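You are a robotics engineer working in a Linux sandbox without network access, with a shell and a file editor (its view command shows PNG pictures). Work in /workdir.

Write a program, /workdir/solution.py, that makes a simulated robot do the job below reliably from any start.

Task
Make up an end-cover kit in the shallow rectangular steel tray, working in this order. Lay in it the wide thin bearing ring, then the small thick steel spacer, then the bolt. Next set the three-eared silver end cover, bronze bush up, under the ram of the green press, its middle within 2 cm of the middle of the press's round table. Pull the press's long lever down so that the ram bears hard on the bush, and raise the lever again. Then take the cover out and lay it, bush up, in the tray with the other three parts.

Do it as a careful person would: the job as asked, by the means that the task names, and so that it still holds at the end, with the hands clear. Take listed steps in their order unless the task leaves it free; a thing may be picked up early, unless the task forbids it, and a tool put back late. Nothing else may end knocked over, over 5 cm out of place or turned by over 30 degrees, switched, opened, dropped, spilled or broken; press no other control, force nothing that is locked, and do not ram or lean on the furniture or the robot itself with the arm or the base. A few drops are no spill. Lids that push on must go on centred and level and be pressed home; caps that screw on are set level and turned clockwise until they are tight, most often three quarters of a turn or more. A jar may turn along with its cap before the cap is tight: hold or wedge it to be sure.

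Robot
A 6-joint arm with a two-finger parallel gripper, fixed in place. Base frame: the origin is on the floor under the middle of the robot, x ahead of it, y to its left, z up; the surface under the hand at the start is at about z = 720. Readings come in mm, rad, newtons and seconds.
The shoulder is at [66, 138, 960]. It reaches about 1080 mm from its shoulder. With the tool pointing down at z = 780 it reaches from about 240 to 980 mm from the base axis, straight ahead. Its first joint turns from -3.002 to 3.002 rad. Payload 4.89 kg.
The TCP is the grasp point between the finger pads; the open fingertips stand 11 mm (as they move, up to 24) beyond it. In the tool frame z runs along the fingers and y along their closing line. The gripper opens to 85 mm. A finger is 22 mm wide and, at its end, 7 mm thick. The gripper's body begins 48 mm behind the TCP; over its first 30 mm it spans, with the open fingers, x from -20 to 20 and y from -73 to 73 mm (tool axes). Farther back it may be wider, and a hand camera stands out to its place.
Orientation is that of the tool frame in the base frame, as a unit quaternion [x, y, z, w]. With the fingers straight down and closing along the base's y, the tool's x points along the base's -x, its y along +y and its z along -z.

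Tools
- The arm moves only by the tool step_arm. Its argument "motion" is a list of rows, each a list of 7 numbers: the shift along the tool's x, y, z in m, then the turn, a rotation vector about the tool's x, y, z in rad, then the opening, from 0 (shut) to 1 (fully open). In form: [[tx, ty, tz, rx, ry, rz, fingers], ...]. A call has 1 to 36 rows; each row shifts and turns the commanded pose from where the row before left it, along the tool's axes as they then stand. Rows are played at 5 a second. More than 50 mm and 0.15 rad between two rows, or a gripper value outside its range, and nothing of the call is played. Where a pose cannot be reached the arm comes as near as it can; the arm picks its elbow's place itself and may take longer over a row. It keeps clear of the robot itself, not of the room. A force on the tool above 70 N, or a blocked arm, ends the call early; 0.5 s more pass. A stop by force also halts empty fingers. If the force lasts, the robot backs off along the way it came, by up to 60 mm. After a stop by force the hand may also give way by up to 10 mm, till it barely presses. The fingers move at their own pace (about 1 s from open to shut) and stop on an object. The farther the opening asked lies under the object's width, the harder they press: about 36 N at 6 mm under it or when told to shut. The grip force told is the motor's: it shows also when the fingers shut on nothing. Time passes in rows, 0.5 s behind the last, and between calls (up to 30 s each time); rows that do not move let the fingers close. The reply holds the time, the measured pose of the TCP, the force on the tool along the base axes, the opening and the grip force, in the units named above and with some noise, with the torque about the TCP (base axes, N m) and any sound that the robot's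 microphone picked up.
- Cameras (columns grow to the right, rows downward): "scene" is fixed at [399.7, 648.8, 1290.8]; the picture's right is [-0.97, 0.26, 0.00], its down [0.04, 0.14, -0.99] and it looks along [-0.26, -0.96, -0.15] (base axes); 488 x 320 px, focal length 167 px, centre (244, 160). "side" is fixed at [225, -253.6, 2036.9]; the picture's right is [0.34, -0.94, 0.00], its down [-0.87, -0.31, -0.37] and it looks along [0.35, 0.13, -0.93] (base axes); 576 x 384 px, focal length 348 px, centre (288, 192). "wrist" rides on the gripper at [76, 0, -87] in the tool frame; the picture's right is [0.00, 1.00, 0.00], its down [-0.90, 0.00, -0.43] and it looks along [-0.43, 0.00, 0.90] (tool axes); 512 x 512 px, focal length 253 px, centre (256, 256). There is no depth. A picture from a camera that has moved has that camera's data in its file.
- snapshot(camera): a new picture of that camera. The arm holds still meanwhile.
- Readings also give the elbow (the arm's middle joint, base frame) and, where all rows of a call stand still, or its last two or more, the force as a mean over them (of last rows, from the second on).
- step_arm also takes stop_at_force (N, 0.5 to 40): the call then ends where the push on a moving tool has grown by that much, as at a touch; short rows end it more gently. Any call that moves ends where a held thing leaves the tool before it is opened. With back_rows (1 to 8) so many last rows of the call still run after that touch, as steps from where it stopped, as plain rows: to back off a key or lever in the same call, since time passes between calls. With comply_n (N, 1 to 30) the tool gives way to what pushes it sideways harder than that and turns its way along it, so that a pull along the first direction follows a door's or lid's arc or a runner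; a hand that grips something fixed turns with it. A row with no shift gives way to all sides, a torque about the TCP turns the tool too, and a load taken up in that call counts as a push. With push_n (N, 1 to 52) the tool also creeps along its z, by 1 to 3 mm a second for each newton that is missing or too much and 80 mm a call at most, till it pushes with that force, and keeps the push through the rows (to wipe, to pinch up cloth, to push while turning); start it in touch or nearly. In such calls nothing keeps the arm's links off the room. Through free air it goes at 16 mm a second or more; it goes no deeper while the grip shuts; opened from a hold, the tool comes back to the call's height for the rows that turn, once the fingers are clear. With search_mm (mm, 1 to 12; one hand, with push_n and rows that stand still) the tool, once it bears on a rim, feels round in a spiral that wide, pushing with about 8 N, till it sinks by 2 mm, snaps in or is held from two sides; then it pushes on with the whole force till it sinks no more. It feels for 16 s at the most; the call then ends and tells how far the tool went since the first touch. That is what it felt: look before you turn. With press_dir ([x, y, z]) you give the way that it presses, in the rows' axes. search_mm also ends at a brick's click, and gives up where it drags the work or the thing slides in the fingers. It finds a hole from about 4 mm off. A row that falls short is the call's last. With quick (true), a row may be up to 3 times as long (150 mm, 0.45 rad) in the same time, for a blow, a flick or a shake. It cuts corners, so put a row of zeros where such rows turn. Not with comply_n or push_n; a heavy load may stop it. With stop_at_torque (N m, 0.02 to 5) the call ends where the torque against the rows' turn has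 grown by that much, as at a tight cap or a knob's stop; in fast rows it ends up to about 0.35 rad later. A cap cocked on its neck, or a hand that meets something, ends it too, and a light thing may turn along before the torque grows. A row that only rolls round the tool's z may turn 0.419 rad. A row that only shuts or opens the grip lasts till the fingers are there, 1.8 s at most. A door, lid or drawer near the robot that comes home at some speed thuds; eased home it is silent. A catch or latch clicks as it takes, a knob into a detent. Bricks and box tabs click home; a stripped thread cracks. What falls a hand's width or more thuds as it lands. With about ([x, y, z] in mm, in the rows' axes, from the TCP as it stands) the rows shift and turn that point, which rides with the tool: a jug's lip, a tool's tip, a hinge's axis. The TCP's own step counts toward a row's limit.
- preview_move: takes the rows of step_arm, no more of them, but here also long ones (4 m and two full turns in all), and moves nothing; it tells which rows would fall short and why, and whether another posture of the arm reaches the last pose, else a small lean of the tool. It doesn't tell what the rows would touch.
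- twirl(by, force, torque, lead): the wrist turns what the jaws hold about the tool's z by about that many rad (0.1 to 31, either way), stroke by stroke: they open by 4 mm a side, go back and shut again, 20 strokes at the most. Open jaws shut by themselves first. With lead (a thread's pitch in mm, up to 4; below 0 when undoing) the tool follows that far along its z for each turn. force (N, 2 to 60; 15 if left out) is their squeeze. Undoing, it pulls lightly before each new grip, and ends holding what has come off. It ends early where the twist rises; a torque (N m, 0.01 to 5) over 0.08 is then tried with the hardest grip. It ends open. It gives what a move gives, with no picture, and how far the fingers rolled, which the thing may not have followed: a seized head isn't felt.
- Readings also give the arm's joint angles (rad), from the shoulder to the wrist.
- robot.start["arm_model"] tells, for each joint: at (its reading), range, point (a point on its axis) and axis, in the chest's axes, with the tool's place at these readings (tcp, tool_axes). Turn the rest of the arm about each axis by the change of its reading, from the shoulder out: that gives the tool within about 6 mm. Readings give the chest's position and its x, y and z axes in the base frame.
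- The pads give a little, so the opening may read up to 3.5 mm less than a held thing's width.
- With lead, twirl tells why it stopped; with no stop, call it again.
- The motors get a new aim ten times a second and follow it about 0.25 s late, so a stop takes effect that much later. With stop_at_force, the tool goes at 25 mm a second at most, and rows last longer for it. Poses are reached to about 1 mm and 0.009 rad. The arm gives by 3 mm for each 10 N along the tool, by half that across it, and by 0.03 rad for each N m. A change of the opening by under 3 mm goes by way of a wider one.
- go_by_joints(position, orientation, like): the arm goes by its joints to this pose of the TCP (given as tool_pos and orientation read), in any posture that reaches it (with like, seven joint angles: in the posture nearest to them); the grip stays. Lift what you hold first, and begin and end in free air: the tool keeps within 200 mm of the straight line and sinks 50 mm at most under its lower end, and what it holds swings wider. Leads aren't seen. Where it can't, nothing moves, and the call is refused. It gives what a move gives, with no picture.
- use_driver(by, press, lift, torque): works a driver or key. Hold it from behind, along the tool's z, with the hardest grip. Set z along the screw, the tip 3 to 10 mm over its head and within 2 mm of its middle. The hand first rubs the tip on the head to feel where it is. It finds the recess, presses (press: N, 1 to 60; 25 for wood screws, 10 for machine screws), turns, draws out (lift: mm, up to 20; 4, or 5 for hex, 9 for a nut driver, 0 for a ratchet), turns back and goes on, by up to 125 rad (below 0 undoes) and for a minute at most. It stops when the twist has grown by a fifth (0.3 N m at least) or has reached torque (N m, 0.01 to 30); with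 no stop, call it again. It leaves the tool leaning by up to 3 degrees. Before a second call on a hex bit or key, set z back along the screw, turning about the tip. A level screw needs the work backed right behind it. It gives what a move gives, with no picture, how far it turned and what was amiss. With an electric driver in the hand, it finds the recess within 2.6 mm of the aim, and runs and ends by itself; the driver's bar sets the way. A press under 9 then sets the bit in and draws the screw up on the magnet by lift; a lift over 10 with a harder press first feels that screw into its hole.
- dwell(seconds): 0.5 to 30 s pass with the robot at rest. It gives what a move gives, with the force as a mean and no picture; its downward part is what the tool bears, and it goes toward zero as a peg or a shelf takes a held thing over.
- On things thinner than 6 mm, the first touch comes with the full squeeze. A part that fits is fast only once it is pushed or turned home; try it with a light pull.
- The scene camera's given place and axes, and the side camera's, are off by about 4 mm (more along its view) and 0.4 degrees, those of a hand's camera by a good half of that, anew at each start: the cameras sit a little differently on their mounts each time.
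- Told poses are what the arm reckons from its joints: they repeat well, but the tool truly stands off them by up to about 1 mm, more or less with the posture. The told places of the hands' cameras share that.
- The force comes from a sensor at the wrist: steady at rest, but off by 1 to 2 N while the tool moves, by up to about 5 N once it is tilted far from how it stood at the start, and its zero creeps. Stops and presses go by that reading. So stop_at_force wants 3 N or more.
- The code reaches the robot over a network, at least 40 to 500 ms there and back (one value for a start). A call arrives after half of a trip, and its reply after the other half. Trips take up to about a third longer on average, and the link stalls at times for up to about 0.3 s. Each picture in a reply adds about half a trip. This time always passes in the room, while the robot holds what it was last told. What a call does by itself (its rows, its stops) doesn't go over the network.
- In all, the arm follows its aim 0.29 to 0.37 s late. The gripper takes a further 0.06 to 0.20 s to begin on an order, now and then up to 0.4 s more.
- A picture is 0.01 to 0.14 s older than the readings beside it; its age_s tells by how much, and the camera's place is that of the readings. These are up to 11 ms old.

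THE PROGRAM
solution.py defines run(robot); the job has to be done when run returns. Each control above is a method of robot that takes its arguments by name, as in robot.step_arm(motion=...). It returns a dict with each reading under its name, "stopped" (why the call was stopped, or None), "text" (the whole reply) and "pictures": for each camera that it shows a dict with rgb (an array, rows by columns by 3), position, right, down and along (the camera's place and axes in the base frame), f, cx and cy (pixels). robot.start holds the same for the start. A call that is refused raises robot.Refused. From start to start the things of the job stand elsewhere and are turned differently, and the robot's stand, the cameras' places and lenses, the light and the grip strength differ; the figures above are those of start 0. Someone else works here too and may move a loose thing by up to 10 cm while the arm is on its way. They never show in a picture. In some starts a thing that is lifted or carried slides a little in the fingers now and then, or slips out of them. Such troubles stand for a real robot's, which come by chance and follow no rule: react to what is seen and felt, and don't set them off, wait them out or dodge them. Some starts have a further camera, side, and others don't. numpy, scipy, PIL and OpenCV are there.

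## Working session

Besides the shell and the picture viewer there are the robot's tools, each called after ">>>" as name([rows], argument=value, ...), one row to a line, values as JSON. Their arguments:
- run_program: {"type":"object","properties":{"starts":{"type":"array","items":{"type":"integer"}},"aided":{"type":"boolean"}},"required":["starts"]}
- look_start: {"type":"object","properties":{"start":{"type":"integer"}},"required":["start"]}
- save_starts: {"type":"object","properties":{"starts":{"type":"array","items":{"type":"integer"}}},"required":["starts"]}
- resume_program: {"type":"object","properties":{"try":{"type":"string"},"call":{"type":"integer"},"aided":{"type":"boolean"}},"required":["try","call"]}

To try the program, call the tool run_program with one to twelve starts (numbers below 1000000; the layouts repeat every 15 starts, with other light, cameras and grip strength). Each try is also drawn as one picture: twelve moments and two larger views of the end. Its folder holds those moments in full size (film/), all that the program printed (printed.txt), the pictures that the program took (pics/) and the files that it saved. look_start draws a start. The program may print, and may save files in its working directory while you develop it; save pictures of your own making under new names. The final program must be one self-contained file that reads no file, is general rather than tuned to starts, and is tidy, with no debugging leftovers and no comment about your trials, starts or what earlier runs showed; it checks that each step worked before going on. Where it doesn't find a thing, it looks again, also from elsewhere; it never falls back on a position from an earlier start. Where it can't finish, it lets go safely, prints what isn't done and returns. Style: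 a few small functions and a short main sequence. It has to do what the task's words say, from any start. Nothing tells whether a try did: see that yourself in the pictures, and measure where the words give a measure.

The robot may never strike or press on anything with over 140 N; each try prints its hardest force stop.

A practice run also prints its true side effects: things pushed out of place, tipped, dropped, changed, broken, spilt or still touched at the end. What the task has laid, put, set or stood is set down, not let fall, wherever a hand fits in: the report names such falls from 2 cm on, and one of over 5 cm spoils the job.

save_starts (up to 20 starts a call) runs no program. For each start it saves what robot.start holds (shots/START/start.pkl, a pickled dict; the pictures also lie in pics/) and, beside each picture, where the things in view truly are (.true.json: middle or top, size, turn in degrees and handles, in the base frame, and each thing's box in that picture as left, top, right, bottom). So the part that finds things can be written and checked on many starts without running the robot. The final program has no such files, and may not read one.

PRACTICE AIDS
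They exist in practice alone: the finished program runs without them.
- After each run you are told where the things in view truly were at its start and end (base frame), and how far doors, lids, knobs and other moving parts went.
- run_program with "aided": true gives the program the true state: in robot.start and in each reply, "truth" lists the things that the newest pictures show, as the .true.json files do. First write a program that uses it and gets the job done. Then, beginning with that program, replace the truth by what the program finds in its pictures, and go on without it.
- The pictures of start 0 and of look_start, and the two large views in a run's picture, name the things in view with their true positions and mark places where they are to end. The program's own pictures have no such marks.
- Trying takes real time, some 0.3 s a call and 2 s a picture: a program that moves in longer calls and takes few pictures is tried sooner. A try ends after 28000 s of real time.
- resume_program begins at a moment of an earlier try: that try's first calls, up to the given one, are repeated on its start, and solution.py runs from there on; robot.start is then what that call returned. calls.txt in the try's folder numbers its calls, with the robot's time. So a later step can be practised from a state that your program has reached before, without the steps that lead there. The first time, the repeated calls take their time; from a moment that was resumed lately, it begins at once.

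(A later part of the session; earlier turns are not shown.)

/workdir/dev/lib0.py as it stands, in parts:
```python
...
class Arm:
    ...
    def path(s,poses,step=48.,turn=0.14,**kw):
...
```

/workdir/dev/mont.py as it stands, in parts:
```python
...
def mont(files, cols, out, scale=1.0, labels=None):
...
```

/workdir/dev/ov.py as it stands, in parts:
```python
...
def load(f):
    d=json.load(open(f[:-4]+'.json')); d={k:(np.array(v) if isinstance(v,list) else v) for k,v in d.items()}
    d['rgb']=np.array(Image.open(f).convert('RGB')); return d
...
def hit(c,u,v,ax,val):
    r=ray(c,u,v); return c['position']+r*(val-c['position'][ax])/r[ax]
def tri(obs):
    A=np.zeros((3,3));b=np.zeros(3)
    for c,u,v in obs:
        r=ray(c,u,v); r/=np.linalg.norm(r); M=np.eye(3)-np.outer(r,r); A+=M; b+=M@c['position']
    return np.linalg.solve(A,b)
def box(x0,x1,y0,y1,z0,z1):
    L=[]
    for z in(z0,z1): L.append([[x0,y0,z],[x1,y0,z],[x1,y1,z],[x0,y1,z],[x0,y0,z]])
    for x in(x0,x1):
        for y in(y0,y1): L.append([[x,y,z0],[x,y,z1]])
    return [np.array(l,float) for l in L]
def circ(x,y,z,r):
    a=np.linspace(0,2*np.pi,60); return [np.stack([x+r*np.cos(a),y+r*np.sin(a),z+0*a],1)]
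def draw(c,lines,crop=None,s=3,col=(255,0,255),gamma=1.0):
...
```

View /workdir/dev/a.png

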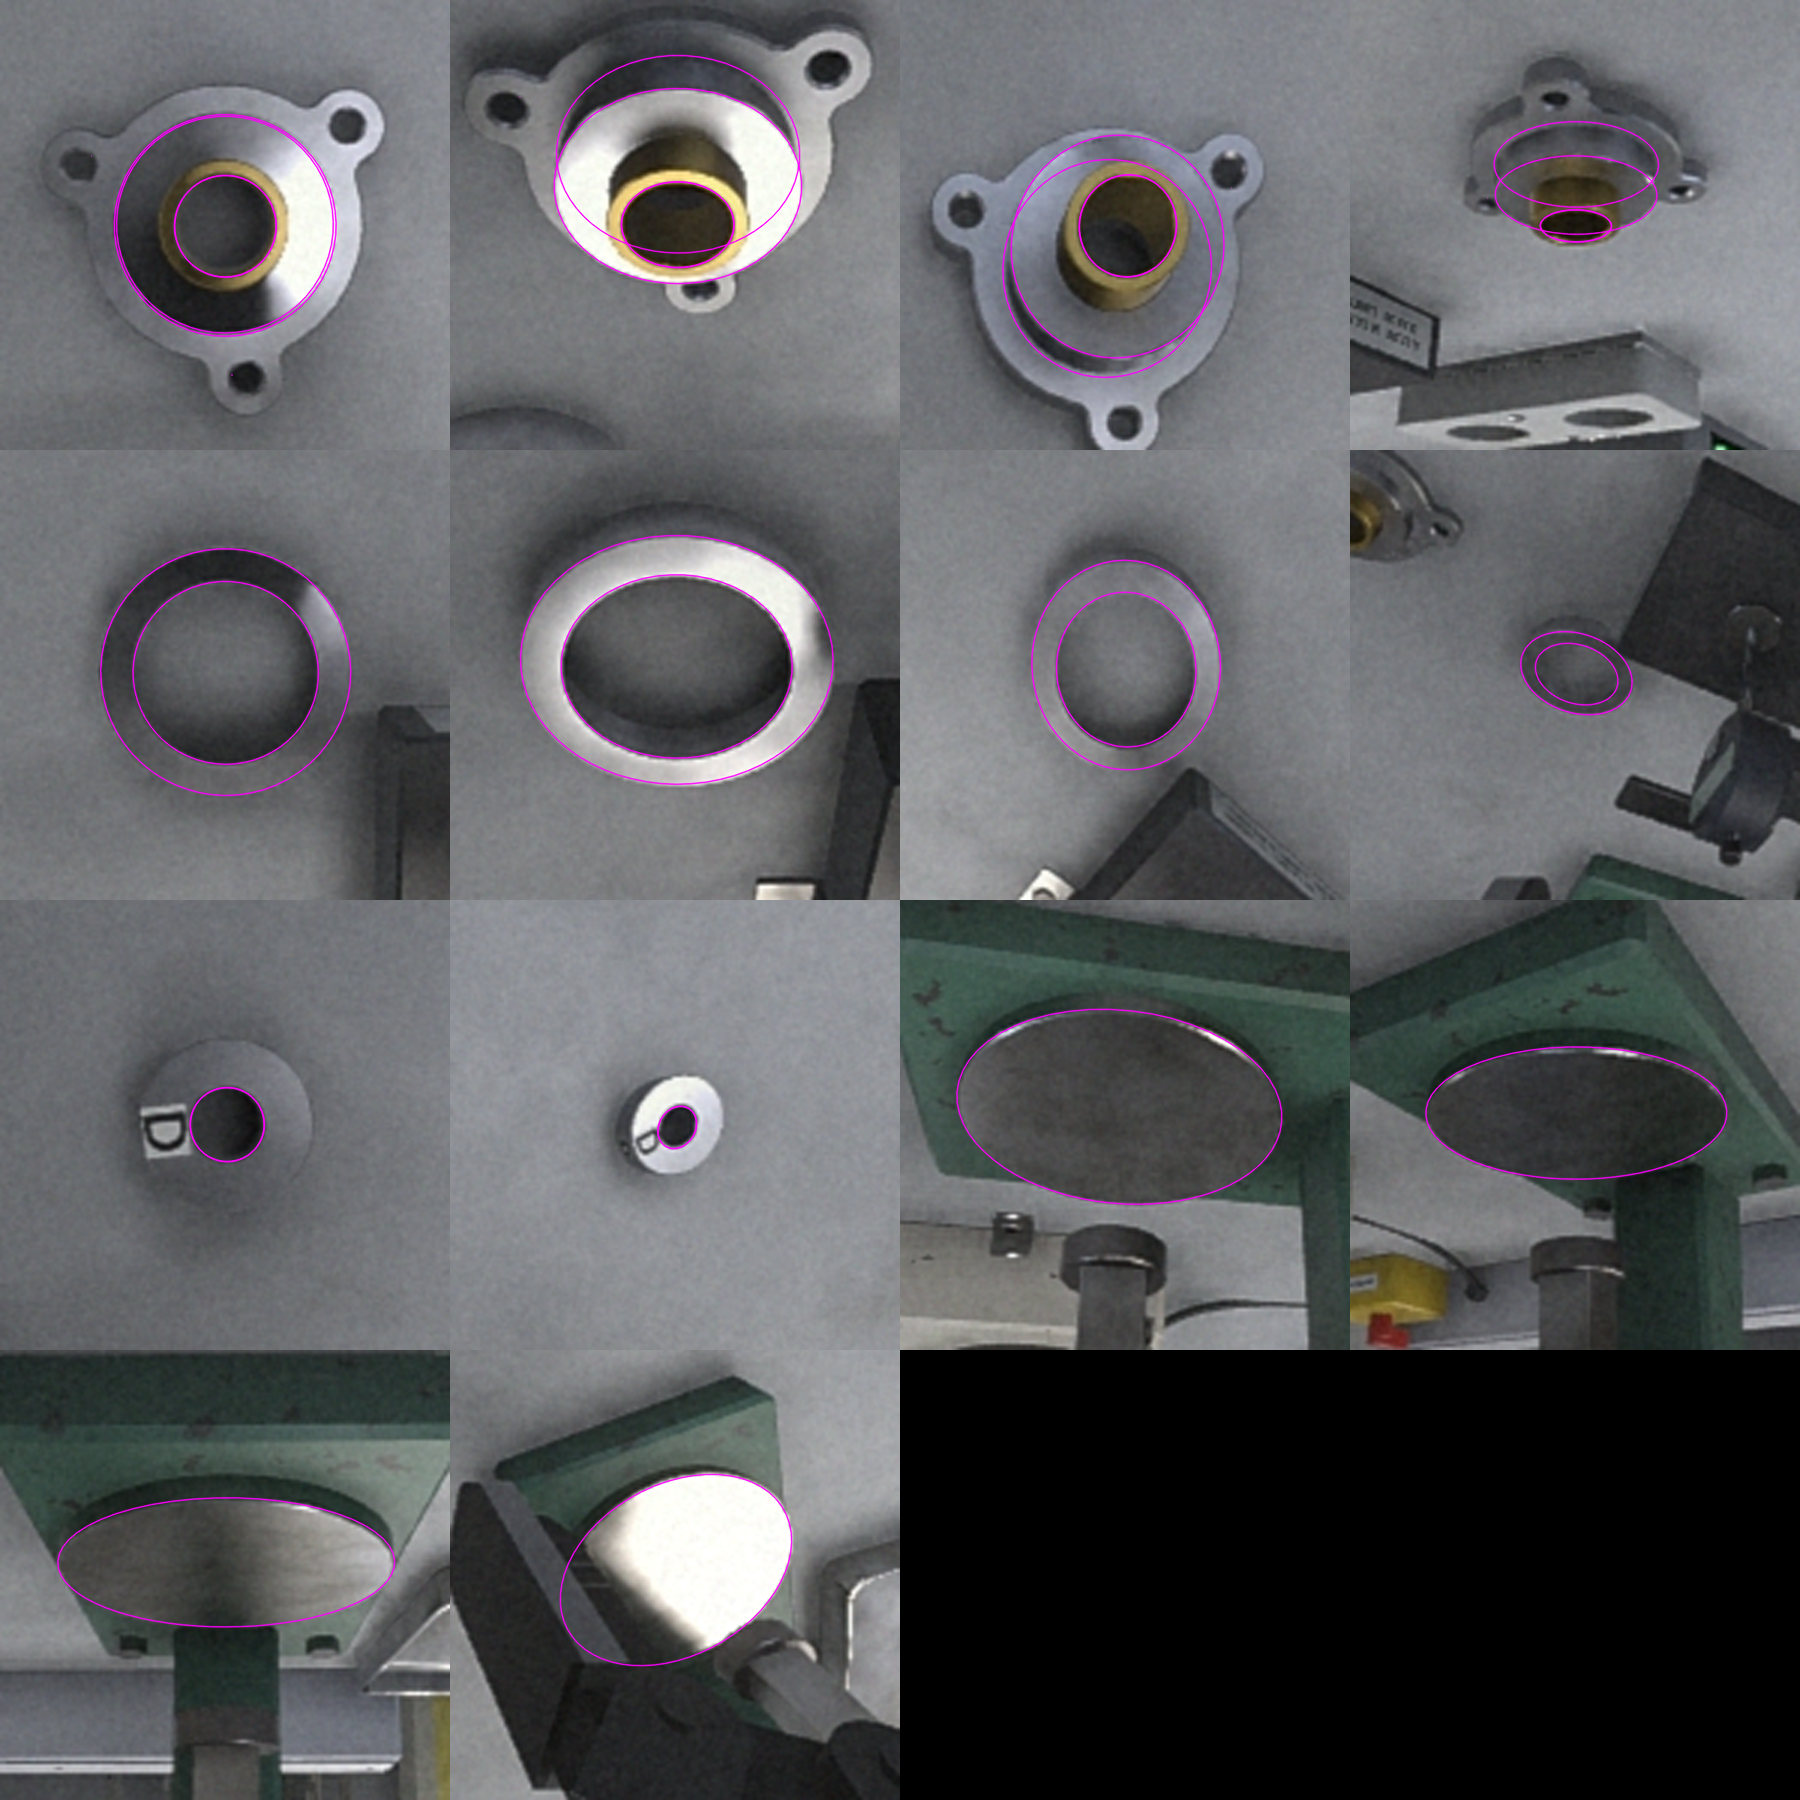

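```bash
cd /workdir; cat >> dev/ov.py <<'E'
def fix(c,x):
    d=dict(c); M=np.stack([c['right'],c['down'],c['along']],1)
    d['position']=c['position']+M@x[:3]; M=M@Rot.from_rotvec(np.radians(x[3:6])*0.1).as_matrix()
    d['right'],d['down'],d['along']=M.T; return d
E
cat > dev/m4.py <<'E'
import sys; sys.path.insert(0,'dev')
from ov import *; from mont import mont
R2='runs/002_start0/pics/'; R3='runs/003_start0/pics/'
x=np.load('dev/cam0.npy'); O=np.array([730,-250,720])
def L_(r,n): return fix(load(r+n+'_wrist.png'),x)
a,b,c,d,e=L_(R3,'017'),L_(R3,'020'),L_(R3,'024'),L_(R3,'049'),L_(R2,'041')
print('gauge foot',hit(a,214,157,2,720)-O,hit(a,297,157,2,720)-O)
print('gauge top fl',tri([(a,214,170),(b,265,146)])-O)
print('col top',tri([(a,258,316),(b,241,327),(c,275,316)])-O)
print('dial top',tri([(a,257,292),(b,285,301),(c,232,292)])-O)
print('lift lever',tri([(a,219,240),(c,193,275)])-O)
print('tin',tri([(b,199,268),(c,331,259),(e,388,221)])-O)
print('plate',hit(d,285,274,2,720)-O,hit(d,203,316,2,720)-O)
print('duct',hit(e,224,323,2,720)-O)
print('bench',hit(d,20,149,2,720)-O, hit(e,300,344,2,720)-O)
L=box(-75,155,-75,75,0,30)+box(-28,105,-33,33,180,260)+circ(0,0,102,20)+circ(0,0,114,20)+box(-13,13,-13,13,114,328)+box(85,150,-25,25,30,200)
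L+=box(-140,20,315,425,0,35)+box(-110,0,335,405,35,205)+box(-140,-60,315,335,125,145)+circ(113,370,48,55)+box(-190,70,-390,-170,0,70)+circ(-45,-280,90,80)+box(300,360,-400,190,0,60)+box(-180,20,480,580,0,25)
L=[l+O for l in L]
mont([draw(k,L,s=1.6,crop=(0,0,512,400)) if 0 else draw(k,L,s=2,crop=(40,20,470,400)) for k in (a,b,c,d,e,L_(R3,'042'))],2,'dev/a.png')
E
python3 dev/m4.py
```

```text
gauge foot [-146.7  308.3    0. ] [-146.9  427.9    0. ]
gauge top fl [-137.1  309.3   18.3]
col top [-22.6 369.9 195.5]
dial top [-89.1 372.6 188.2]
lift lever [-129.9  324.7  140.9]
tin [114.1 371.3  32.8]
plate [-182.7 -178.6    0. ] [-163.2 -337.2    0. ]
duct [317.1 132.5   0. ]
bench [-488.6 -436.4    0. ] [367.8 276.5   0. ]
```

View /workdir/dev/a.png

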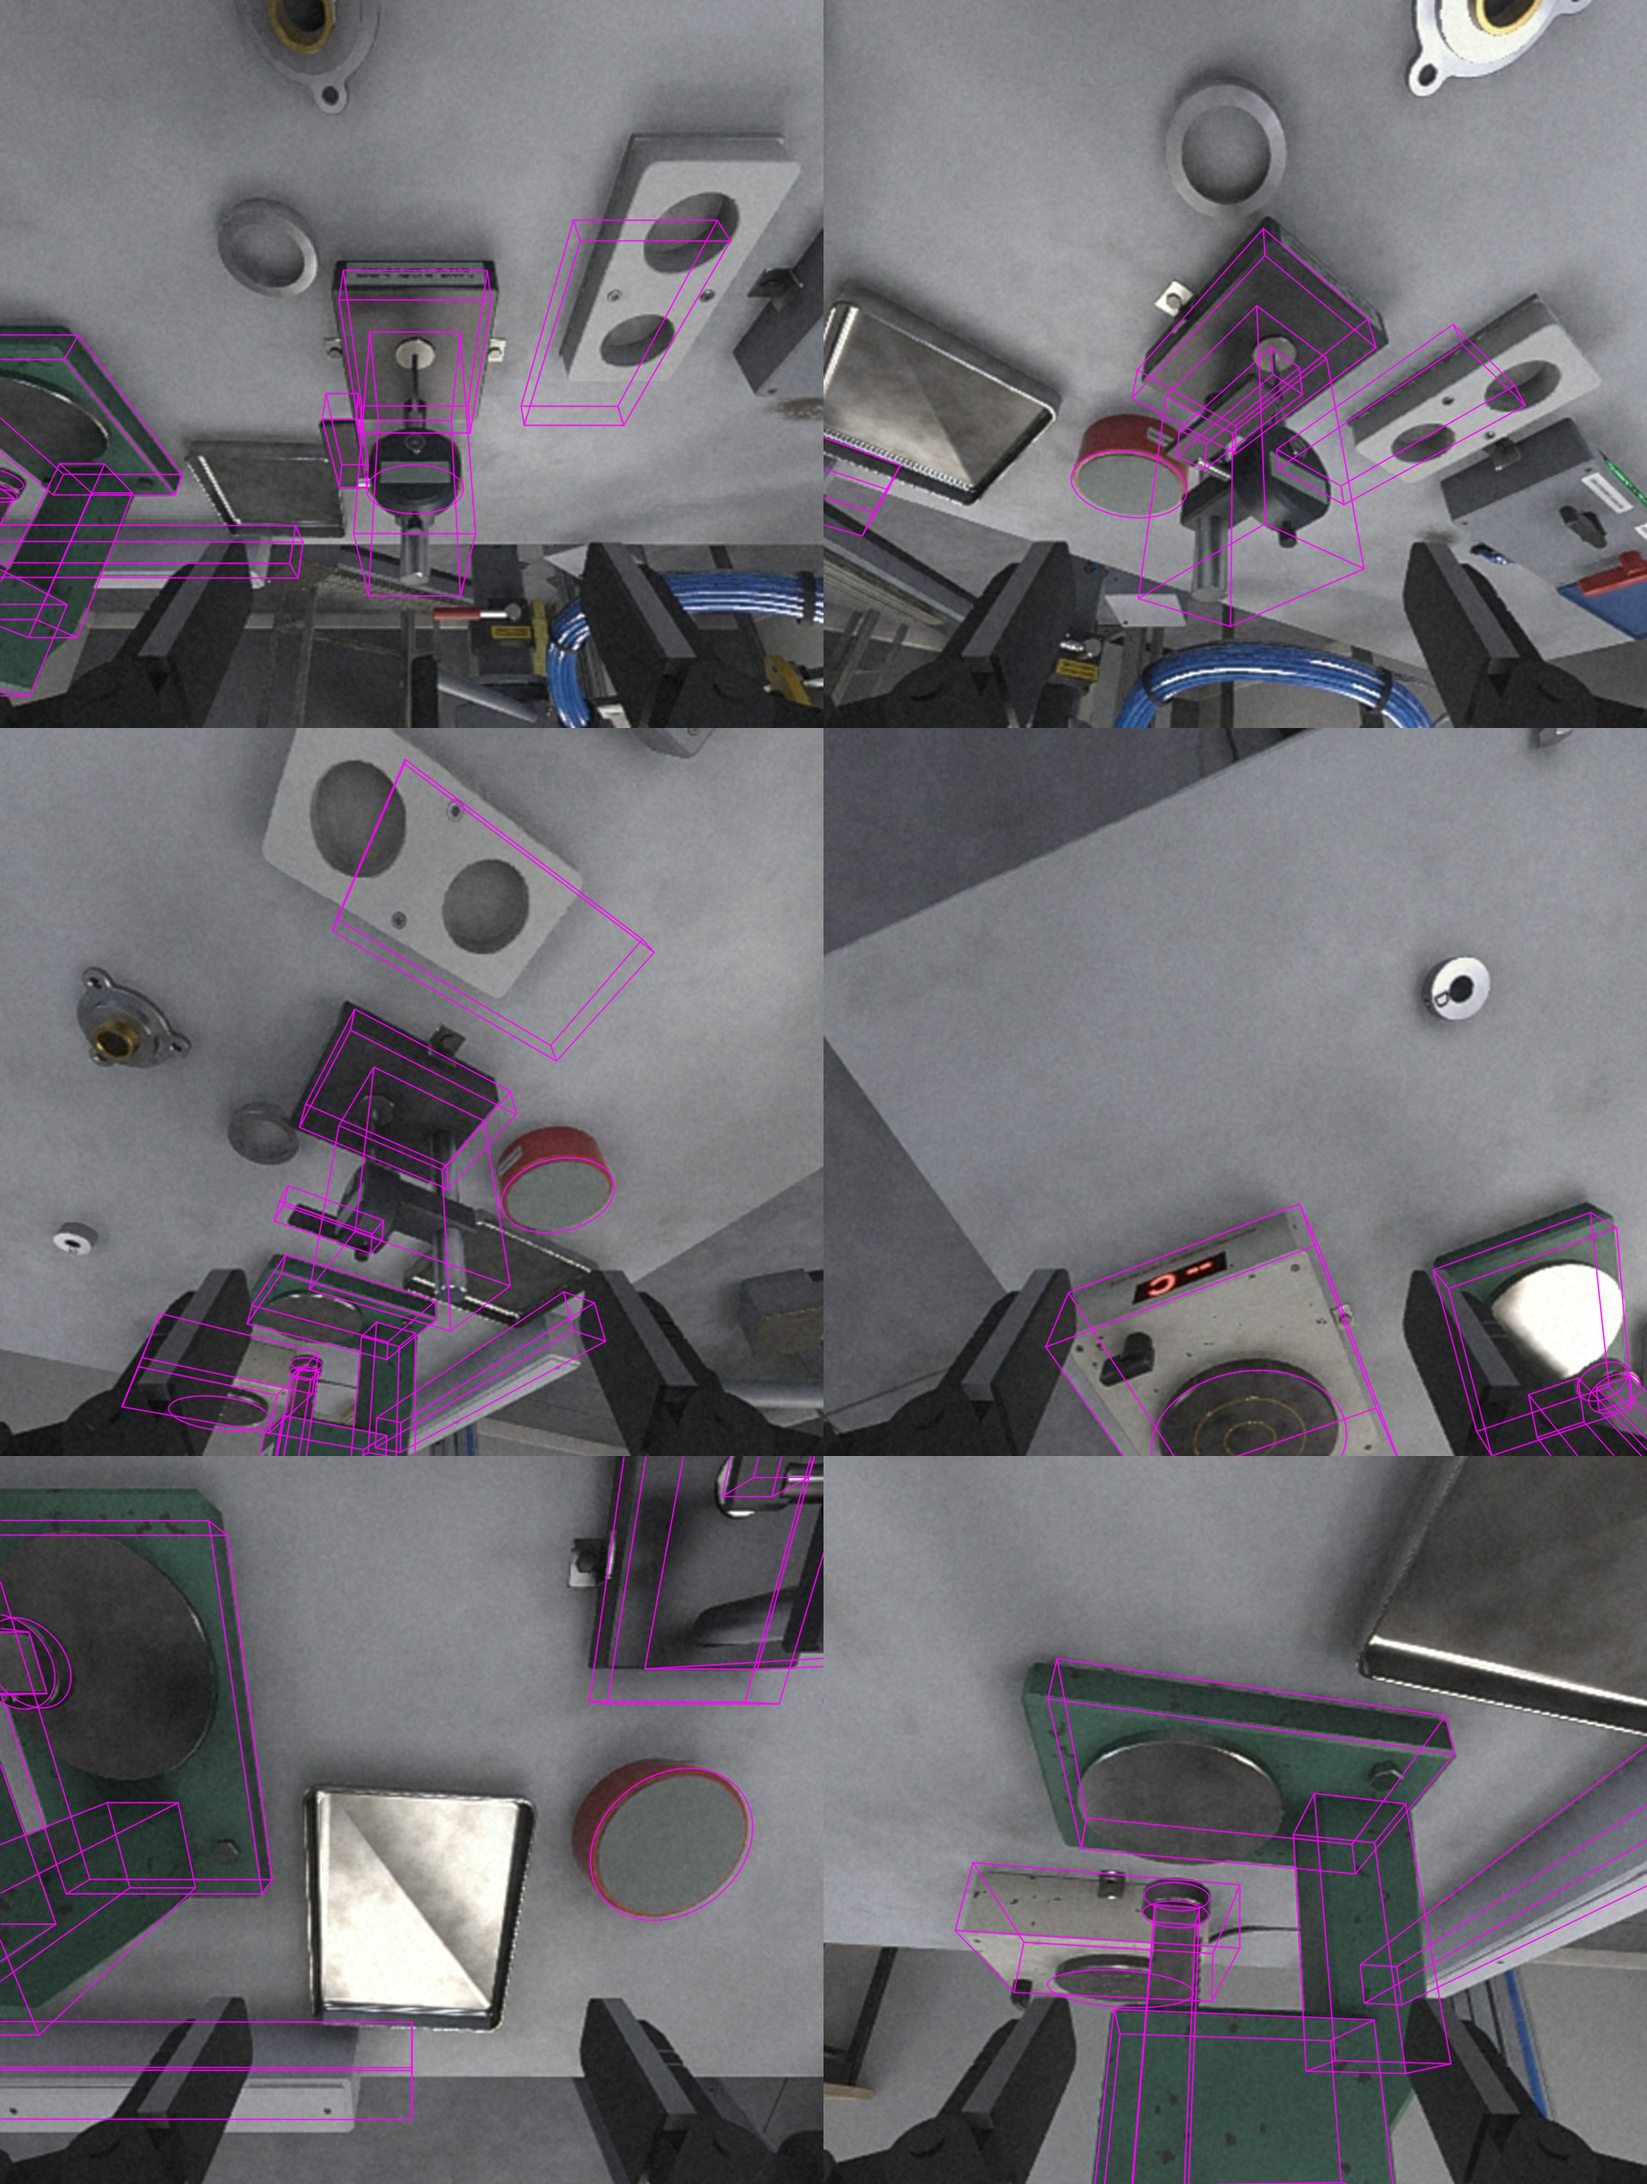

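```bash
cd /workdir; cat > dev/kin.py <<'E'
import numpy as np
from scipy.spatial.transform import Rotation

# ---------------------------------------------------------------- geometry (mm, degrees)
UP = np.array([0.0, 0.0, 1.0])


def turn(axis, degrees):
    """4x4 rotation(s) about the axis 'x', 'y' or 'z'."""
    angle = np.radians(np.asarray(degrees, float))
    i, j = {"x": (1, 2), "y": (2, 0), "z": (0, 1)}[axis]
    frame = np.tile(np.eye(4), angle.shape + (1, 1))
    frame[..., i, i] = frame[..., j, j] = np.cos(angle)
    frame[..., j, i], frame[..., i, j] = np.sin(angle), -np.sin(angle)
    return frame


def shift(x=0.0, y=0.0, z=0.0):
    """4x4 translation(s)."""
    offset = np.stack(np.broadcast_arrays(x, y, z), -1)
    frame = np.tile(np.eye(4), offset.shape[:-1] + (1, 1))
    frame[..., :3, 3] = offset
    return frame


def apply(frame, points):
    return points @ np.swapaxes(frame[..., :3, :3], -1, -2) + frame[..., None, :3, 3]


def grid(*axes):
    return [a.ravel() for a in np.meshgrid(*axes, indexing="ij")]


def pointing(heading, tilt, roll=0.0):
    """Tool axes: fingers leaning from straight down by tilt towards heading."""
    return turn("z", heading) @ turn("y", 180.0 - np.asarray(tilt)) @ turn("z", roll)


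# ---------------------------------------------------------------- the arm and its room to move
SHOULDER = np.array([60.0, 0.0, 960.0])
UPPER_ARM, FOREARM, WRIST_SIDE, WRIST_LINK, HAND_LENGTH = 425.0, 392.0, 134.0, 100.0, 242.0
JOINT_LOW = np.array([-2.85, -1.55, 0.22, -1.05, 0.35, -2.9])
JOINT_HIGH = np.array([2.85, 1.85, 2.76, 4.65, 2.6, 2.9])
CAMERA = shift(76.0, 0.0, -87.0) @ turn("y", -25.5)


def joints_for(tool):
    """Joint angles (rad; elbow up, wrist unflipped) for tool frames."""
    x, z = tool[..., :3, 0], tool[..., :3, 2]
    wrist = tool[..., :3, 3] - HAND_LENGTH * z - SHOULDER
    radius = np.maximum(np.hypot(wrist[..., 0], wrist[..., 1]), WRIST_SIDE)
    q1 = np.arctan2(wrist[..., 1], wrist[..., 0]) - np.arcsin(WRIST_SIDE / radius)
    ahead = np.stack([np.cos(q1), np.sin(q1), 0 * q1], -1)
    left = np.cross(UP, ahead)
    link = np.cross(z, left)
    link /= np.linalg.norm(link, axis=-1, keepdims=True) + 1e-9
    end = wrist - WRIST_LINK * link
    out, up = (end * ahead).sum(-1), end[..., 2]
    q3 = np.arccos(np.clip((out**2 + up**2 - UPPER_ARM**2 - FOREARM**2) / (2 * UPPER_ARM * FOREARM), -1, 1))
    q2 = np.arctan2(out, up) - np.arctan2(FOREARM * np.sin(q3), UPPER_ARM + FOREARM * np.cos(q3))
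    q4 = q2 + q3 + np.pi / 4 + np.angle(((link * ahead).sum(-1) + 1j * link[..., 2]) * (1 - 1j))
    q5 = np.arccos(np.clip((z * left).sum(-1), -1, 1))
    q6 = np.arctan2(-(x * np.cross(z, link)).sum(-1), -(x * link).sum(-1))
    return np.stack([q1, q2, q3, q4, q5, q6], -1)


def links_for(q):
    """Frames of the upper arm, the forearm, the wrist and the tool for joint angles."""
    q1, q2, q3, q4, q5, q6 = np.moveaxis(np.degrees(q), -1, 0)
    upper = shift(*SHOULDER) @ turn("z", q1) @ turn("y", q2)
    fore = upper @ shift(z=UPPER_ARM) @ turn("y", q3)
    wrist = fore @ shift(0.0, WRIST_SIDE, FOREARM) @ turn("y", -q4)
    tool = wrist @ shift(WRIST_LINK) @ turn("x", 90.0 - q5) @ pointing(0.0, 0.0, q6) @ shift(z=HAND_LENGTH)
    return upper, fore, wrist, tool
E
cat > dev/t1.py <<'E'
import sys,re,pickle; sys.path.insert(0,'dev')
from kin import *
np.set_printoptions(suppress=True,precision=3,linewidth=200)
for s in range(0,12,3):
    d=pickle.load(open(f'shots/{s}/start.pkl','rb')); q=np.delete(d['joint angles'],2)
    T=links_for(q)[-1]; print(T[:3,3]-d['tool_pos'], Rotation.from_matrix(T[:3,:3]).as_quat(), joints_for(T)-q)
for q,p,y,t in [([-1.009,-0.175,2.676,2.185,1.031,-2.143],[380.5,-24.1,835.6],60,35),([-0.115,0.555,1.621,2.41,2.234,1.203],[741.6,-93.5,936],-80,40),([-1.066,0.401,2.454,3.456,0.775,-0.803],[548.6,-250.2,891.8],0,55)]:
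    T=links_for(np.array(q))[-1]; print(T[:3,3]-p, np.abs(T[:3,:3]-pointing(y,t)[:3,:3]).max(), joints_for(shift(*p)@pointing(y,t))-q)
from ov import *
c=pickle.load(open('shots/0/start.pkl','rb'))['pictures']['wrist']
print(hit(c,113,80,2,797),hit(c,262,80,2,797))
c=pickle.load(open('shots/6/start.pkl','rb'))['pictures']['wrist']
print(hit(c,283,122,2,797))
E
python3 dev/t1.py
```

```text
[-0.141 -0.013  0.106] [ 0.  1. -0. -0.] [ 0.  0. -0.  0.  0.  0.]
[-0.03  -0.199  0.36 ] [-0.  1. -0. -0.] [-0.  0. -0.  0.  0. -0.]
[ 0.054  0.132 -0.107] [ 0.001  1.    -0.    -0.   ] [ 0.  0. -0.  0.  0.  0.]
[0.031 0.057 0.001] [-0.  1. -0. -0.] [ 0.  0. -0.  0.  0.  0.]
[-0.179  0.243  0.237] 0.006167786398270425 [ 0.006  0.003 -0.003  0.003  0.006  0.007]
[-0.044 -0.312 -0.13 ] 0.002270542573582335 [ 0.001 -0.     0.     0.001  0.001 -0.002]
[0.032 0.428 0.361] 0.00354353307005815 [-0.002  0.005  0.     0.006 -0.005 -0.004]
[ 176.4 -213.5  797. ] [176.7 134.1 797. ]
[ 162.3 -220.9  797. ]
```

```bash
cd /workdir; cat > dev/plan.py <<'E'


def finger_tip(width):
    """How far the fingertips stand beyond the TCP at an opening."""
    return np.sqrt(57.15**2 - (width / 2 - 4.8) ** 2) - 32.3


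def hand_balls(width):
    """Balls (x, y, z, radius, margin) that cover the hand, in the tool frame."""
    half, tip = width / 2, finger_tip(width)
    quarter = [(7, half + 3.5, tip - 4, 4, 2), (5, half + 6.5, tip - 13, 6.5, 2), (5, half + 6.5, tip - 26, 7, 2),
               (8, half + 9, tip - 43, 11, 3), (3, half + 20, tip - 48, 12, 3), (0, 45 + half / 4, -72, 19, 4)]
    balls = [(sx * x, sy * y, z, r, m) for x, y, z, r, m in quarter for sx in (-1, 1) for sy in (-1, 1)]
    for side in (-1, 1):
        balls += [(9 * side, 0, -59, 13, 3), (0, 18 * side, -72, 21, 3), (81, 10 * side, -100, 20, 4),
                  (-41, 6 * side, -95, 16, 3), (-41, 6 * side, -108, 16, 3)]
    balls += [(52, 0, -116, 12, 4), (0, 0, -125, 42, 5), (0, 0, -165, 42, 6), (0, 0, -205, 44, 8), (0, 0, -255, 50, 10)]
    return np.array(balls, float)


UPPER_BALLS = np.array([(0, y, z, 62, 10) for y, z in [(0, -100), (0, 0), (138, 0), (138, 100), (138, 200), (138, 300)]], float)
FORE_BALLS = np.array([(0, 138, 0, 75, 10), (0, 7, 0, 65, 10), (0, 7, 90, 50, 10)]
                      + [(0, 7, z, 44, 10) for z in (160, 220, 280, 340)]
                      + [(0, y, FOREARM, 48, 10) for y in (-8, 55)], float)
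WRIST_BALLS = np.array([(-12, 0, 0, 48, 10), (45, 0, 0, 45, 10)], float)
PEDESTAL = (np.eye(4), np.array([(-200, 178, -225, 150, 0, 797)], float))


def box_gaps(points, frame, boxes):
    """Distance of each point to the nearest of the boxes (x0, x1, y0, y1, z0, z1) of a thing."""
    local = ((points - frame[:3, 3]) @ frame[:3, :3]).astype(np.float32)
    x, y, z = np.ascontiguousarray(np.moveaxis(local, -1, 0))
    nearest = np.inf
    for x0, x1, y0, y1, z0, z1 in np.asarray(boxes, np.float32):
        nearest = np.minimum(nearest, (x - x.clip(x0, x1)) ** 2 + (y - y.clip(y0, y1)) ** 2 + (z - z.clip(z0, z1)) ** 2)
    return np.sqrt(nearest)


def clearance(q, width, solids, bench, slack=0.0, load=0.0):
    """The tightest gap of arm and hand in units of its margin: 1 or more is safe."""
    hand = hand_balls(width)
    if load:
        hand = np.vstack([hand, (0, 0, 12, load, 3)])
    groups = (UPPER_BALLS, FORE_BALLS, WRIST_BALLS, hand)
    placed = [apply(frame, balls[:, :3]) for frame, balls in zip(links_for(q), groups)]
    points, balls = np.concatenate(placed[1:], -2), np.vstack(groups[1:])
    gaps = points[..., 2] - bench + 10 * (balls[:, 3] < 8)
    for frame, boxes in [PEDESTAL] + solids:
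        gaps = np.minimum(gaps, box_gaps(points, frame, boxes))
    room = ((gaps - balls[:, 3] - np.asarray(slack)[..., None]) / balls[:, 4]).min(-1)
    for own, own_balls, others in ((placed[0], UPPER_BALLS, slice(7, None)), (placed[1], FORE_BALLS, slice(11, -2))):
        big = np.zeros(len(balls), bool)
        big[others] = balls[others, 3] > 15
        apart = np.linalg.norm(points[..., big, None, :] - own[..., None, :, :], axis=-1)
        room = np.minimum(room, ((apart - balls[big, 3, None] - own_balls[:, 3]) / 10).min((-1, -2)))
    return np.minimum(room, 1 + 20 * np.minimum(q - JOINT_LOW, JOINT_HIGH - q).min(-1))


def route(start, goal, room):
    """Joint angles along the shortest way found that keeps clear, or None."""
    rng = np.random.default_rng(0)
    along = np.linspace(0, 3, 46)
    blend = np.maximum(0, 1 - abs(along[:, None] - np.arange(4)))
    slack = np.minimum(18.0, 60 * np.minimum(along, 3 - along))
    need = min(1.0, room(np.array([start, goal]), 0.0).min() - 0.1)
    for spread, count in ((0, 1), (0.08, 40), (0.16, 60), (0.3, 100), (0.5, 200), (0.7, 400)):
        corners = np.tile(np.linspace(start, goal, 4), (count, 1, 1))
        corners[:, 1:3] += spread * (rng.normal(size=(count, 1, 6)) + 0.5 * rng.normal(size=(count, 2, 6)))
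        ways = blend @ corners
        ways = ways[room(ways, slack).min(-1) >= need]
        if len(ways):
            steps = np.diff(links_for(ways)[-1][..., :3, 3], axis=1)
            return ways[np.linalg.norm(steps, axis=-1).sum(-1).argmin()]
    return None


class Trouble(Exception):
    """A step did not work."""


class Arm:
    def __init__(self, robot):
        self.robot, self.reading = robot, robot.start
        self.tool, self.opening = self.measured(), 85.0

    def measured(self):
        tool = shift(*self.reading["tool_pos"])
        tool[:3, :3] = Rotation.from_quat(self.reading["orientation"]).as_matrix()
        return tool

    def rows(self, frames, step):
        rows, last = [], self.tool
        for frame in frames:
            change = np.linalg.inv(last) @ frame
            way, spin = change[:3, 3], Rotation.from_matrix(change[:3, :3]).as_rotvec()
            count = int(max(1, np.ceil(np.linalg.norm(way) / step), np.ceil(np.linalg.norm(spin) / 0.14)))
            for k in range(count):
                ahead = Rotation.from_rotvec(-spin * k / count).apply(way / count / 1000)
                rows.append([*map(float, ahead), *map(float, spin / count), self.opening / 85.0])
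            last = frame
        return rows

    def play(self, frames, step=45.0, **options):
        """Moves through the tool frames; tells why it ended early, or None."""
        rows = self.rows(frames, step)
        for first in range(0, len(rows), 36):
            self.reading = self.robot.step_arm(motion=rows[first:first + 36], **options)
            log(self, len(rows), frames[-1])
            why = self.reading["stopped"] or ("out of reach" if "out of reach" in self.reading["text"] else None)
            if why:
                self.tool = self.measured()
                return why
        self.tool = frames[-1]
        return None

    def fingers(self, opening):
        self.opening = float(np.clip(opening, 0, 85))
        self.play([self.tool])
        return self.reading["gripper_width"]


def log(arm, n, goal):
    r = arm.reading
    extra=[l for l in r['text'].split('\n') if l.split(':')[0] not in('t','tool_pos','orientation','force','torque','gripper_width','grasp_force','joint angles','elbow','chest position','chest axes',"joints allow a turn about the tool's z of",'mean force')]
    print(f"  t={r['t']} n={n} p={r['tool_pos']} e={np.round(r['tool_pos']-goal[:3,3],1)} F={r['force']} w={r['gripper_width']} g={r['grasp_force']}", *extra)


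def thin(frames):
    """Leaves out frames as long as what remains is still one row apart."""
    kept = [frames[0]]
    for frame, following in zip(frames[1:], frames[2:]):
        change = np.linalg.inv(kept[-1]) @ following
        if np.linalg.norm(change[:3, 3]) > 45 or Rotation.from_matrix(change[:3, :3]).magnitude() > 0.14:
            kept.append(frame)
    return kept[1:] + [frames[-1]]
E
cat > dev/exp1.py <<'E'
np.set_printoptions(suppress=True,precision=2,linewidth=200)
PRESS=[(-90,155,-75,75,0,30),(-69,69,-69,69,0,40),(85,150,-25,25,0,260),(-28,105,-33,33,180,260),(-19,19,-19,19,102,114),(-13,13,-13,13,114,328),(15,53,-76,-33,180,240)]
FIX=[(-147,3,310,430,0,30),(-105,-5,338,402,0,200),(-135,-60,315,335,125,148),(58,168,315,425,0,48),(-185,75,-390,-170,0,100),(310,360,-400,150,0,80),(-265,-65,490,590,0,25),(-200,50,630,1000,0,100)]
def lever_frame(press,angle): return press@shift(34,-60,218)@turn('y',24.8-np.asarray(angle))
LEVER=[(-6,6,-6,6,-35,260),(-12,12,-12,12,260,350)]
def truth(r): return {t['name']+('T' if 'top' in t else ''):t for t in r['truth']}
def grasp(x,y,floor,heading,tilt,roll,width,low):
    t=np.radians(tilt)
    return shift(x,y,floor+low+11*abs(np.sin(t))+10*np.cos(t))@pointing(heading,tilt,roll)@shift(z=10-finger_tip(width))
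def run(robot):
    arm=Arm(robot); T=truth(robot.start); B=720.
    t=T['arbor press tableT']; press=shift(t['top'][0],t['top'][1],B)@turn('z',t['yaw']+90); yaw=t['yaw']+90
    solids=[(press,PRESS+FIX),(lever_frame(press,0),LEVER)]
    def travel(goal,load=0):
        way=route(joints_for(arm.tool),joints_for(goal),lambda q,s:clearance(q,arm.reading['gripper_width'],solids,B,s,load))
        assert not arm.play(thin(list(links_for(way)[-1])))
    c=T['bearing end cover']['centre']
    H=np.arange(0,360,10.)
    G=grasp(c[0],c[1],B,H,50,0,54,10)
    s=np.minimum(clearance(joints_for(G),85,solids,B),clearance(joints_for(shift(z=90)@G),85,solids,B)); print(s)
    g=G[s.argmax()]
    travel(shift(z=90)@g); robot.snapshot(camera='wrist')
    arm.play([shift(z=15)@g]); arm.play([g],step=4,stop_at_force=6); robot.snapshot(camera='wrist')
    arm.fingers(0); arm.play([shift(z=90)@g]); robot.snapshot(camera='wrist')
    P=press@grasp(-3,0,40,0,50,0,54,10)
    pre=press@shift(-130,0,8)@np.linalg.inv(press)@P
    print('room',clearance(joints_for(np.array([P,shift(z=8)@P,pre])),54,solids,B))
    travel(shift(z=30)@pre,50); arm.play([pre]); robot.snapshot(camera='wrist')
    arm.play([shift(z=8)@P],step=10,stop_at_force=8); robot.snapshot(camera='scene')
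    arm.play([shift(z=-3)@P],step=1.5,stop_at_force=4)
    arm.fingers(75); robot.snapshot(camera='wrist')
    arm.play([pre],step=10,stop_at_force=8); r=robot.snapshot(camera='wrist'); print(truth(r).get('bearing end cover'))
    # lever
    def lever_tool(angle,h,t,flip):
        L=lever_frame(press,angle); z=(press@pointing(h,t))[...,:3,2]
        y=np.cross(z,L[...,:3,2]); y=y/np.linalg.norm(y,axis=-1,keepdims=True)*np.asarray(flip)[...,None]
        F=np.zeros(y.shape[:-1]+(4,4)); F[...,3,3]=1
        F[...,:3,0],F[...,:3,1],F[...,:3,2],F[...,:3,3]=np.cross(y,z),y,z,(L@shift(z=305))[...,:3,3]
        return F
    h,t,f=grid(np.arange(-80,-34,5),np.arange(40,91,10),[-1,1])
    s=np.min([clearance(joints_for(lever_tool(a,h,t,f)),40,[solids[0],(lever_frame(press,a),LEVER[:1])],B) for a in range(0,119,13)],0)
    k=np.argmax(np.minimum(s,3)-0.01*abs(h+55)-0.01*abs(t-70)); print(h[k],t[k],f[k],s[k])
    LT=lambda a:lever_tool(a,h[k],t[k],f[k])
    arm.fingers(70)
    travel(LT(0)@shift(z=-90)); robot.snapshot(camera='wrist')
    arm.play([LT(0)],step=10,stop_at_force=8); arm.fingers(34); robot.snapshot(camera='wrist')
    for a in list(range(10,66,10))+list(range(66,122,3)):
        why=arm.play([LT(a)],step=8,stop_at_force=35)
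        F=-lever_frame(press,a)[:3,0]@arm.reading['force']; TT=truth(arm.reading)
        print(a,'push',round(-F,1),TT.get('press lever',{}).get('now'),TT.get('bronze bush',{}).get('now'))
        if why or -F>45: break
    robot.snapshot(camera='scene')
    for a in list(range(a-5,0,-10))+[0,-2,-4]:
        why=arm.play([LT(a)],step=8,stop_at_force=25)
        F=-lever_frame(press,a)[:3,0]@arm.reading['force']; TT=truth(arm.reading)
        print(a,'push',round(-F,1),TT.get('press lever',{}).get('now'))
        if why: break
    arm.play([LT(0)]); arm.fingers(70); arm.play([LT(0)@shift(z=-90)])
    travel(shift(z=30)@pre); arm.play([pre]); robot.snapshot(camera='wrist')
E
cat dev/kin.py dev/plan.py dev/exp1.py > solution.py
cat > dev/fake.py <<'E'
import pickle, json, numpy as np, glob
from scipy.spatial.transform import Rotation as Rot
class Fake:
    class Refused(Exception): pass
    def __init__(s,n):
        s.start=pickle.load(open(f'shots/{n}/start.pkl','rb')); th=[]
        for f in glob.glob(f'shots/{n}/pics/*.true.json'): th+=json.load(open(f))['things']
        s.start['truth']=th; s.p=np.array(s.start['tool_pos']); s.R=Rot.from_quat(s.start['orientation']); s.t=0
    def step_arm(s,motion,**k):
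        assert len(motion)<=36
        for r in motion:
            assert np.linalg.norm(r[:3])<=.05 and np.linalg.norm(r[3:6])<=.15
            s.p=s.p+s.R.apply(r[:3])*1000; s.R=s.R*Rot.from_rotvec(r[3:6]); s.t+=.2
        return dict(s.start,tool_pos=s.p.round(1).tolist(),orientation=s.R.as_quat(),gripper_width=r[6]*85,t=round(s.t,1),text='')
    def snapshot(s,camera): return s.start
E
time python3 -c "
import sys; sys.path.insert(0,'dev')
import solution, fake
solution.run(fake.Fake(0))" | grep -v push | cut -c1-160 | head -40
```

```text
[-7.84 -7.93 -6.99 -5.89 -2.44 -0.39  1.52  3.44  3.44  3.44  3.44  3.44  3.44  2.07  0.51 -1.   -2.46 -3.76 -3.59 -5.   -4.9  -2.69  0.83  3.44  3.34  3.02  2.
 -1.39 -2.15 -5.17]
  t=3.8 n=19 p=[430.3, 59.5, 841.5] e=[ 0. -0. -0.] F=[0.0, 0.0, 0.0] w=85.0 g=0.0 
  t=4.2 n=2 p=[430.3, 59.5, 766.5] e=[ 0. -0. -0.] F=[0.0, 0.0, 0.0] w=85.0 g=0.0 
  t=5.0 n=4 p=[430.3, 59.5, 751.5] e=[ 0. -0. -0.] F=[0.0, 0.0, 0.0] w=85.0 g=0.0 
  t=5.2 n=1 p=[430.3, 59.5, 751.5] e=[ 0. -0. -0.] F=[0.0, 0.0, 0.0] w=0.0 g=0.0 
  t=5.8 n=3 p=[430.3, 59.5, 841.5] e=[ 0. -0. -0.] F=[0.0, 0.0, 0.0] w=0.0 g=0.0 
room [3.02 2.2  7.76]
  t=8.0 n=11 p=[589.1, -250.0, 829.5] e=[ 0.  0. -0.] F=[0.0, 0.0, 0.0] w=0.0 g=0.0 
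  t=8.2 n=1 p=[589.1, -250.0, 799.5] e=[ 0.  0. -0.] F=[0.0, 0.0, 0.0] w=0.0 g=0.0 
  t=10.8 n=13 p=[719.1, -250.0, 799.5] e=[ 0.  0. -0.] F=[0.0, 0.0, 0.0] w=0.0 g=0.0 
  t=12.4 n=8 p=[719.1, -250.0, 788.5] e=[ 0.  0. -0.] F=[0.0, 0.0, 0.0] w=0.0 g=0.0 
  t=12.6 n=1 p=[719.1, -250.0, 788.5] e=[ 0.  0. -0.] F=[0.0, 0.0, 0.0] w=75.0 g=0.0 
  t=15.4 n=14 p=[589.1, -250.0, 799.5] e=[ 0.  0. -0.] F=[0.0, 0.0, 0.0] w=75.0 g=0.0 
{'name': 'bearing end cover', 'centre': [433.0, 67.0, 730.0], 'size': [84.0, 84.0, 20.0], 'yaw': 98.0, 'tilt': 0, 'foot_top_z': [720.0, 740.0], 'box': [183, 274
-55 70 -1 3.5505088570330954
  t=15.6 n=1 p=[589.1, -250.0, 799.5] e=[ 0.  0. -0.] F=[0.0, 0.0, 0.0] w=70.0 g=0.0 
  t=18.8 n=16 p=[843.4, -240.7, 1245.7] e=[-0.  0.  0.] F=[0.0, 0.0, 0.0] w=70.0 g=0.0 
  t=20.6 n=9 p=[891.9, -310.0, 1214.9] e=[-0.  0.  0.] F=[0.0, 0.0, 0.0] w=70.0 g=0.0 
  t=20.8 n=1 p=[891.9, -310.0, 1214.9] e=[-0.  0.  0.] F=[0.0, 0.0, 0.0] w=34.0 g=0.0 
  t=22.2 n=7 p=[841.9, -310.0, 1232.9] e=[-0.  0.  0.] F=[0.0, 0.0, 0.0] w=34.0 g=0.0 
  t=23.6 n=7 p=[789.5, -310.0, 1241.9] e=[-0.  0. -0.] F=[0.0, 0.0, 0.0] w=34.0 g=0.0 
  t=25.0 n=7 p=[736.4, -310.0, 1241.7] e=[ 0.  0. -0.] F=[0.0, 0.0, 0.0] w=34.0 g=0.0 
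  t=26.4 n=7 p=[684.0, -310.0, 1232.3] e=[-0.  0. -0.] F=[0.0, 0.0, 0.0] w=34.0 g=0.0 
  t=27.8 n=7 p=[634.1, -310.0, 1214.0] e=[-0.  0.  0.] F=[0.0, 0.0, 0.0] w=34.0 g=0.0 
  t=29.2 n=7 p=[588.2, -310.0, 1187.2] e=[ 0.  0. -0.] F=[0.0, 0.0, 0.0] w=34.0 g=0.0 
  t=30.0 n=4 p=[563.1, -310.0, 1167.5] e=[0. 0. 0.] F=[0.0, 0.0, 0.0] w=34.0 g=0.0 
  t=30.4 n=2 p=[551.4, -310.0, 1156.7] e=[0. 0. 0.] F=[0.0, 0.0, 0.0] w=34.0 g=0.0 
  t=30.8 n=2 p=[540.2, -310.0, 1145.2] e=[-0.  0. -0.] F=[0.0, 0.0, 0.0] w=34.0 g=0.0 
  t=31.2 n=2 p=[529.7, -310.0, 1133.2] e=[ 0.  0. -0.] F=[0.0, 0.0, 0.0] w=34.0 g=0.0 
  t=31.6 n=2 p=[519.8, -310.0, 1120.7] e=[ 0.  0. -0.] F=[0.0, 0.0, 0.0] w=34.0 g=0.0 
  t=32.0 n=2 p=[510.5, -310.0, 1107.7] e=[-0.  0.  0.] F=[0.0, 0.0, 0.0] w=34.0 g=0.0 
  t=32.4 n=2 p=[502.0, -310.0, 1094.2] e=[-0.  0.  0.] F=[0.0, 0.0, 0.0] w=34.0 g=0.0 
  t=32.8 n=2 p=[494.2, -310.0, 1080.2] e=[-0.  0. -0.] F=[0.0, 0.0, 0.0] w=34.0 g=0.0 
  t=33.2 n=2 p=[487.1, -310.0, 1065.9] e=[-0.  0. -0.] F=[0.0, 0.0, 0.0] w=34.0 g=0.0 
  t=33.6 n=2 p=[480.8, -310.0, 1051.3] e=[-0.  0.  0.] F=[0.0, 0.0, 0.0] w=34.0 g=0.0 
  t=34.0 n=2 p=[475.3, -310.0, 1036.3] e=[0. 0. 0.] F=[0.0, 0.0, 0.0] w=34.0 g=0.0 
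  t=34.4 n=2 p=[470.5, -310.0, 1021.0] e=[-0.  0. -0.] F=[0.0, 0.0, 0.0] w=34.0 g=0.0 
  t=34.8 n=2 p=[466.6, -310.0, 1005.6] e=[0. 0. 0.] F=[0.0, 0.0, 0.0] w=34.0 g=0.0 
  t=35.2 n=2 p=[463.5, -310.0, 989.9] e=[ 0.  0. -0.] F=[0.0, 0.0, 0.0] w=34.0 g=0.0 
real	0m0.565s
user	0m0.609s
sys	0m0.102s
```

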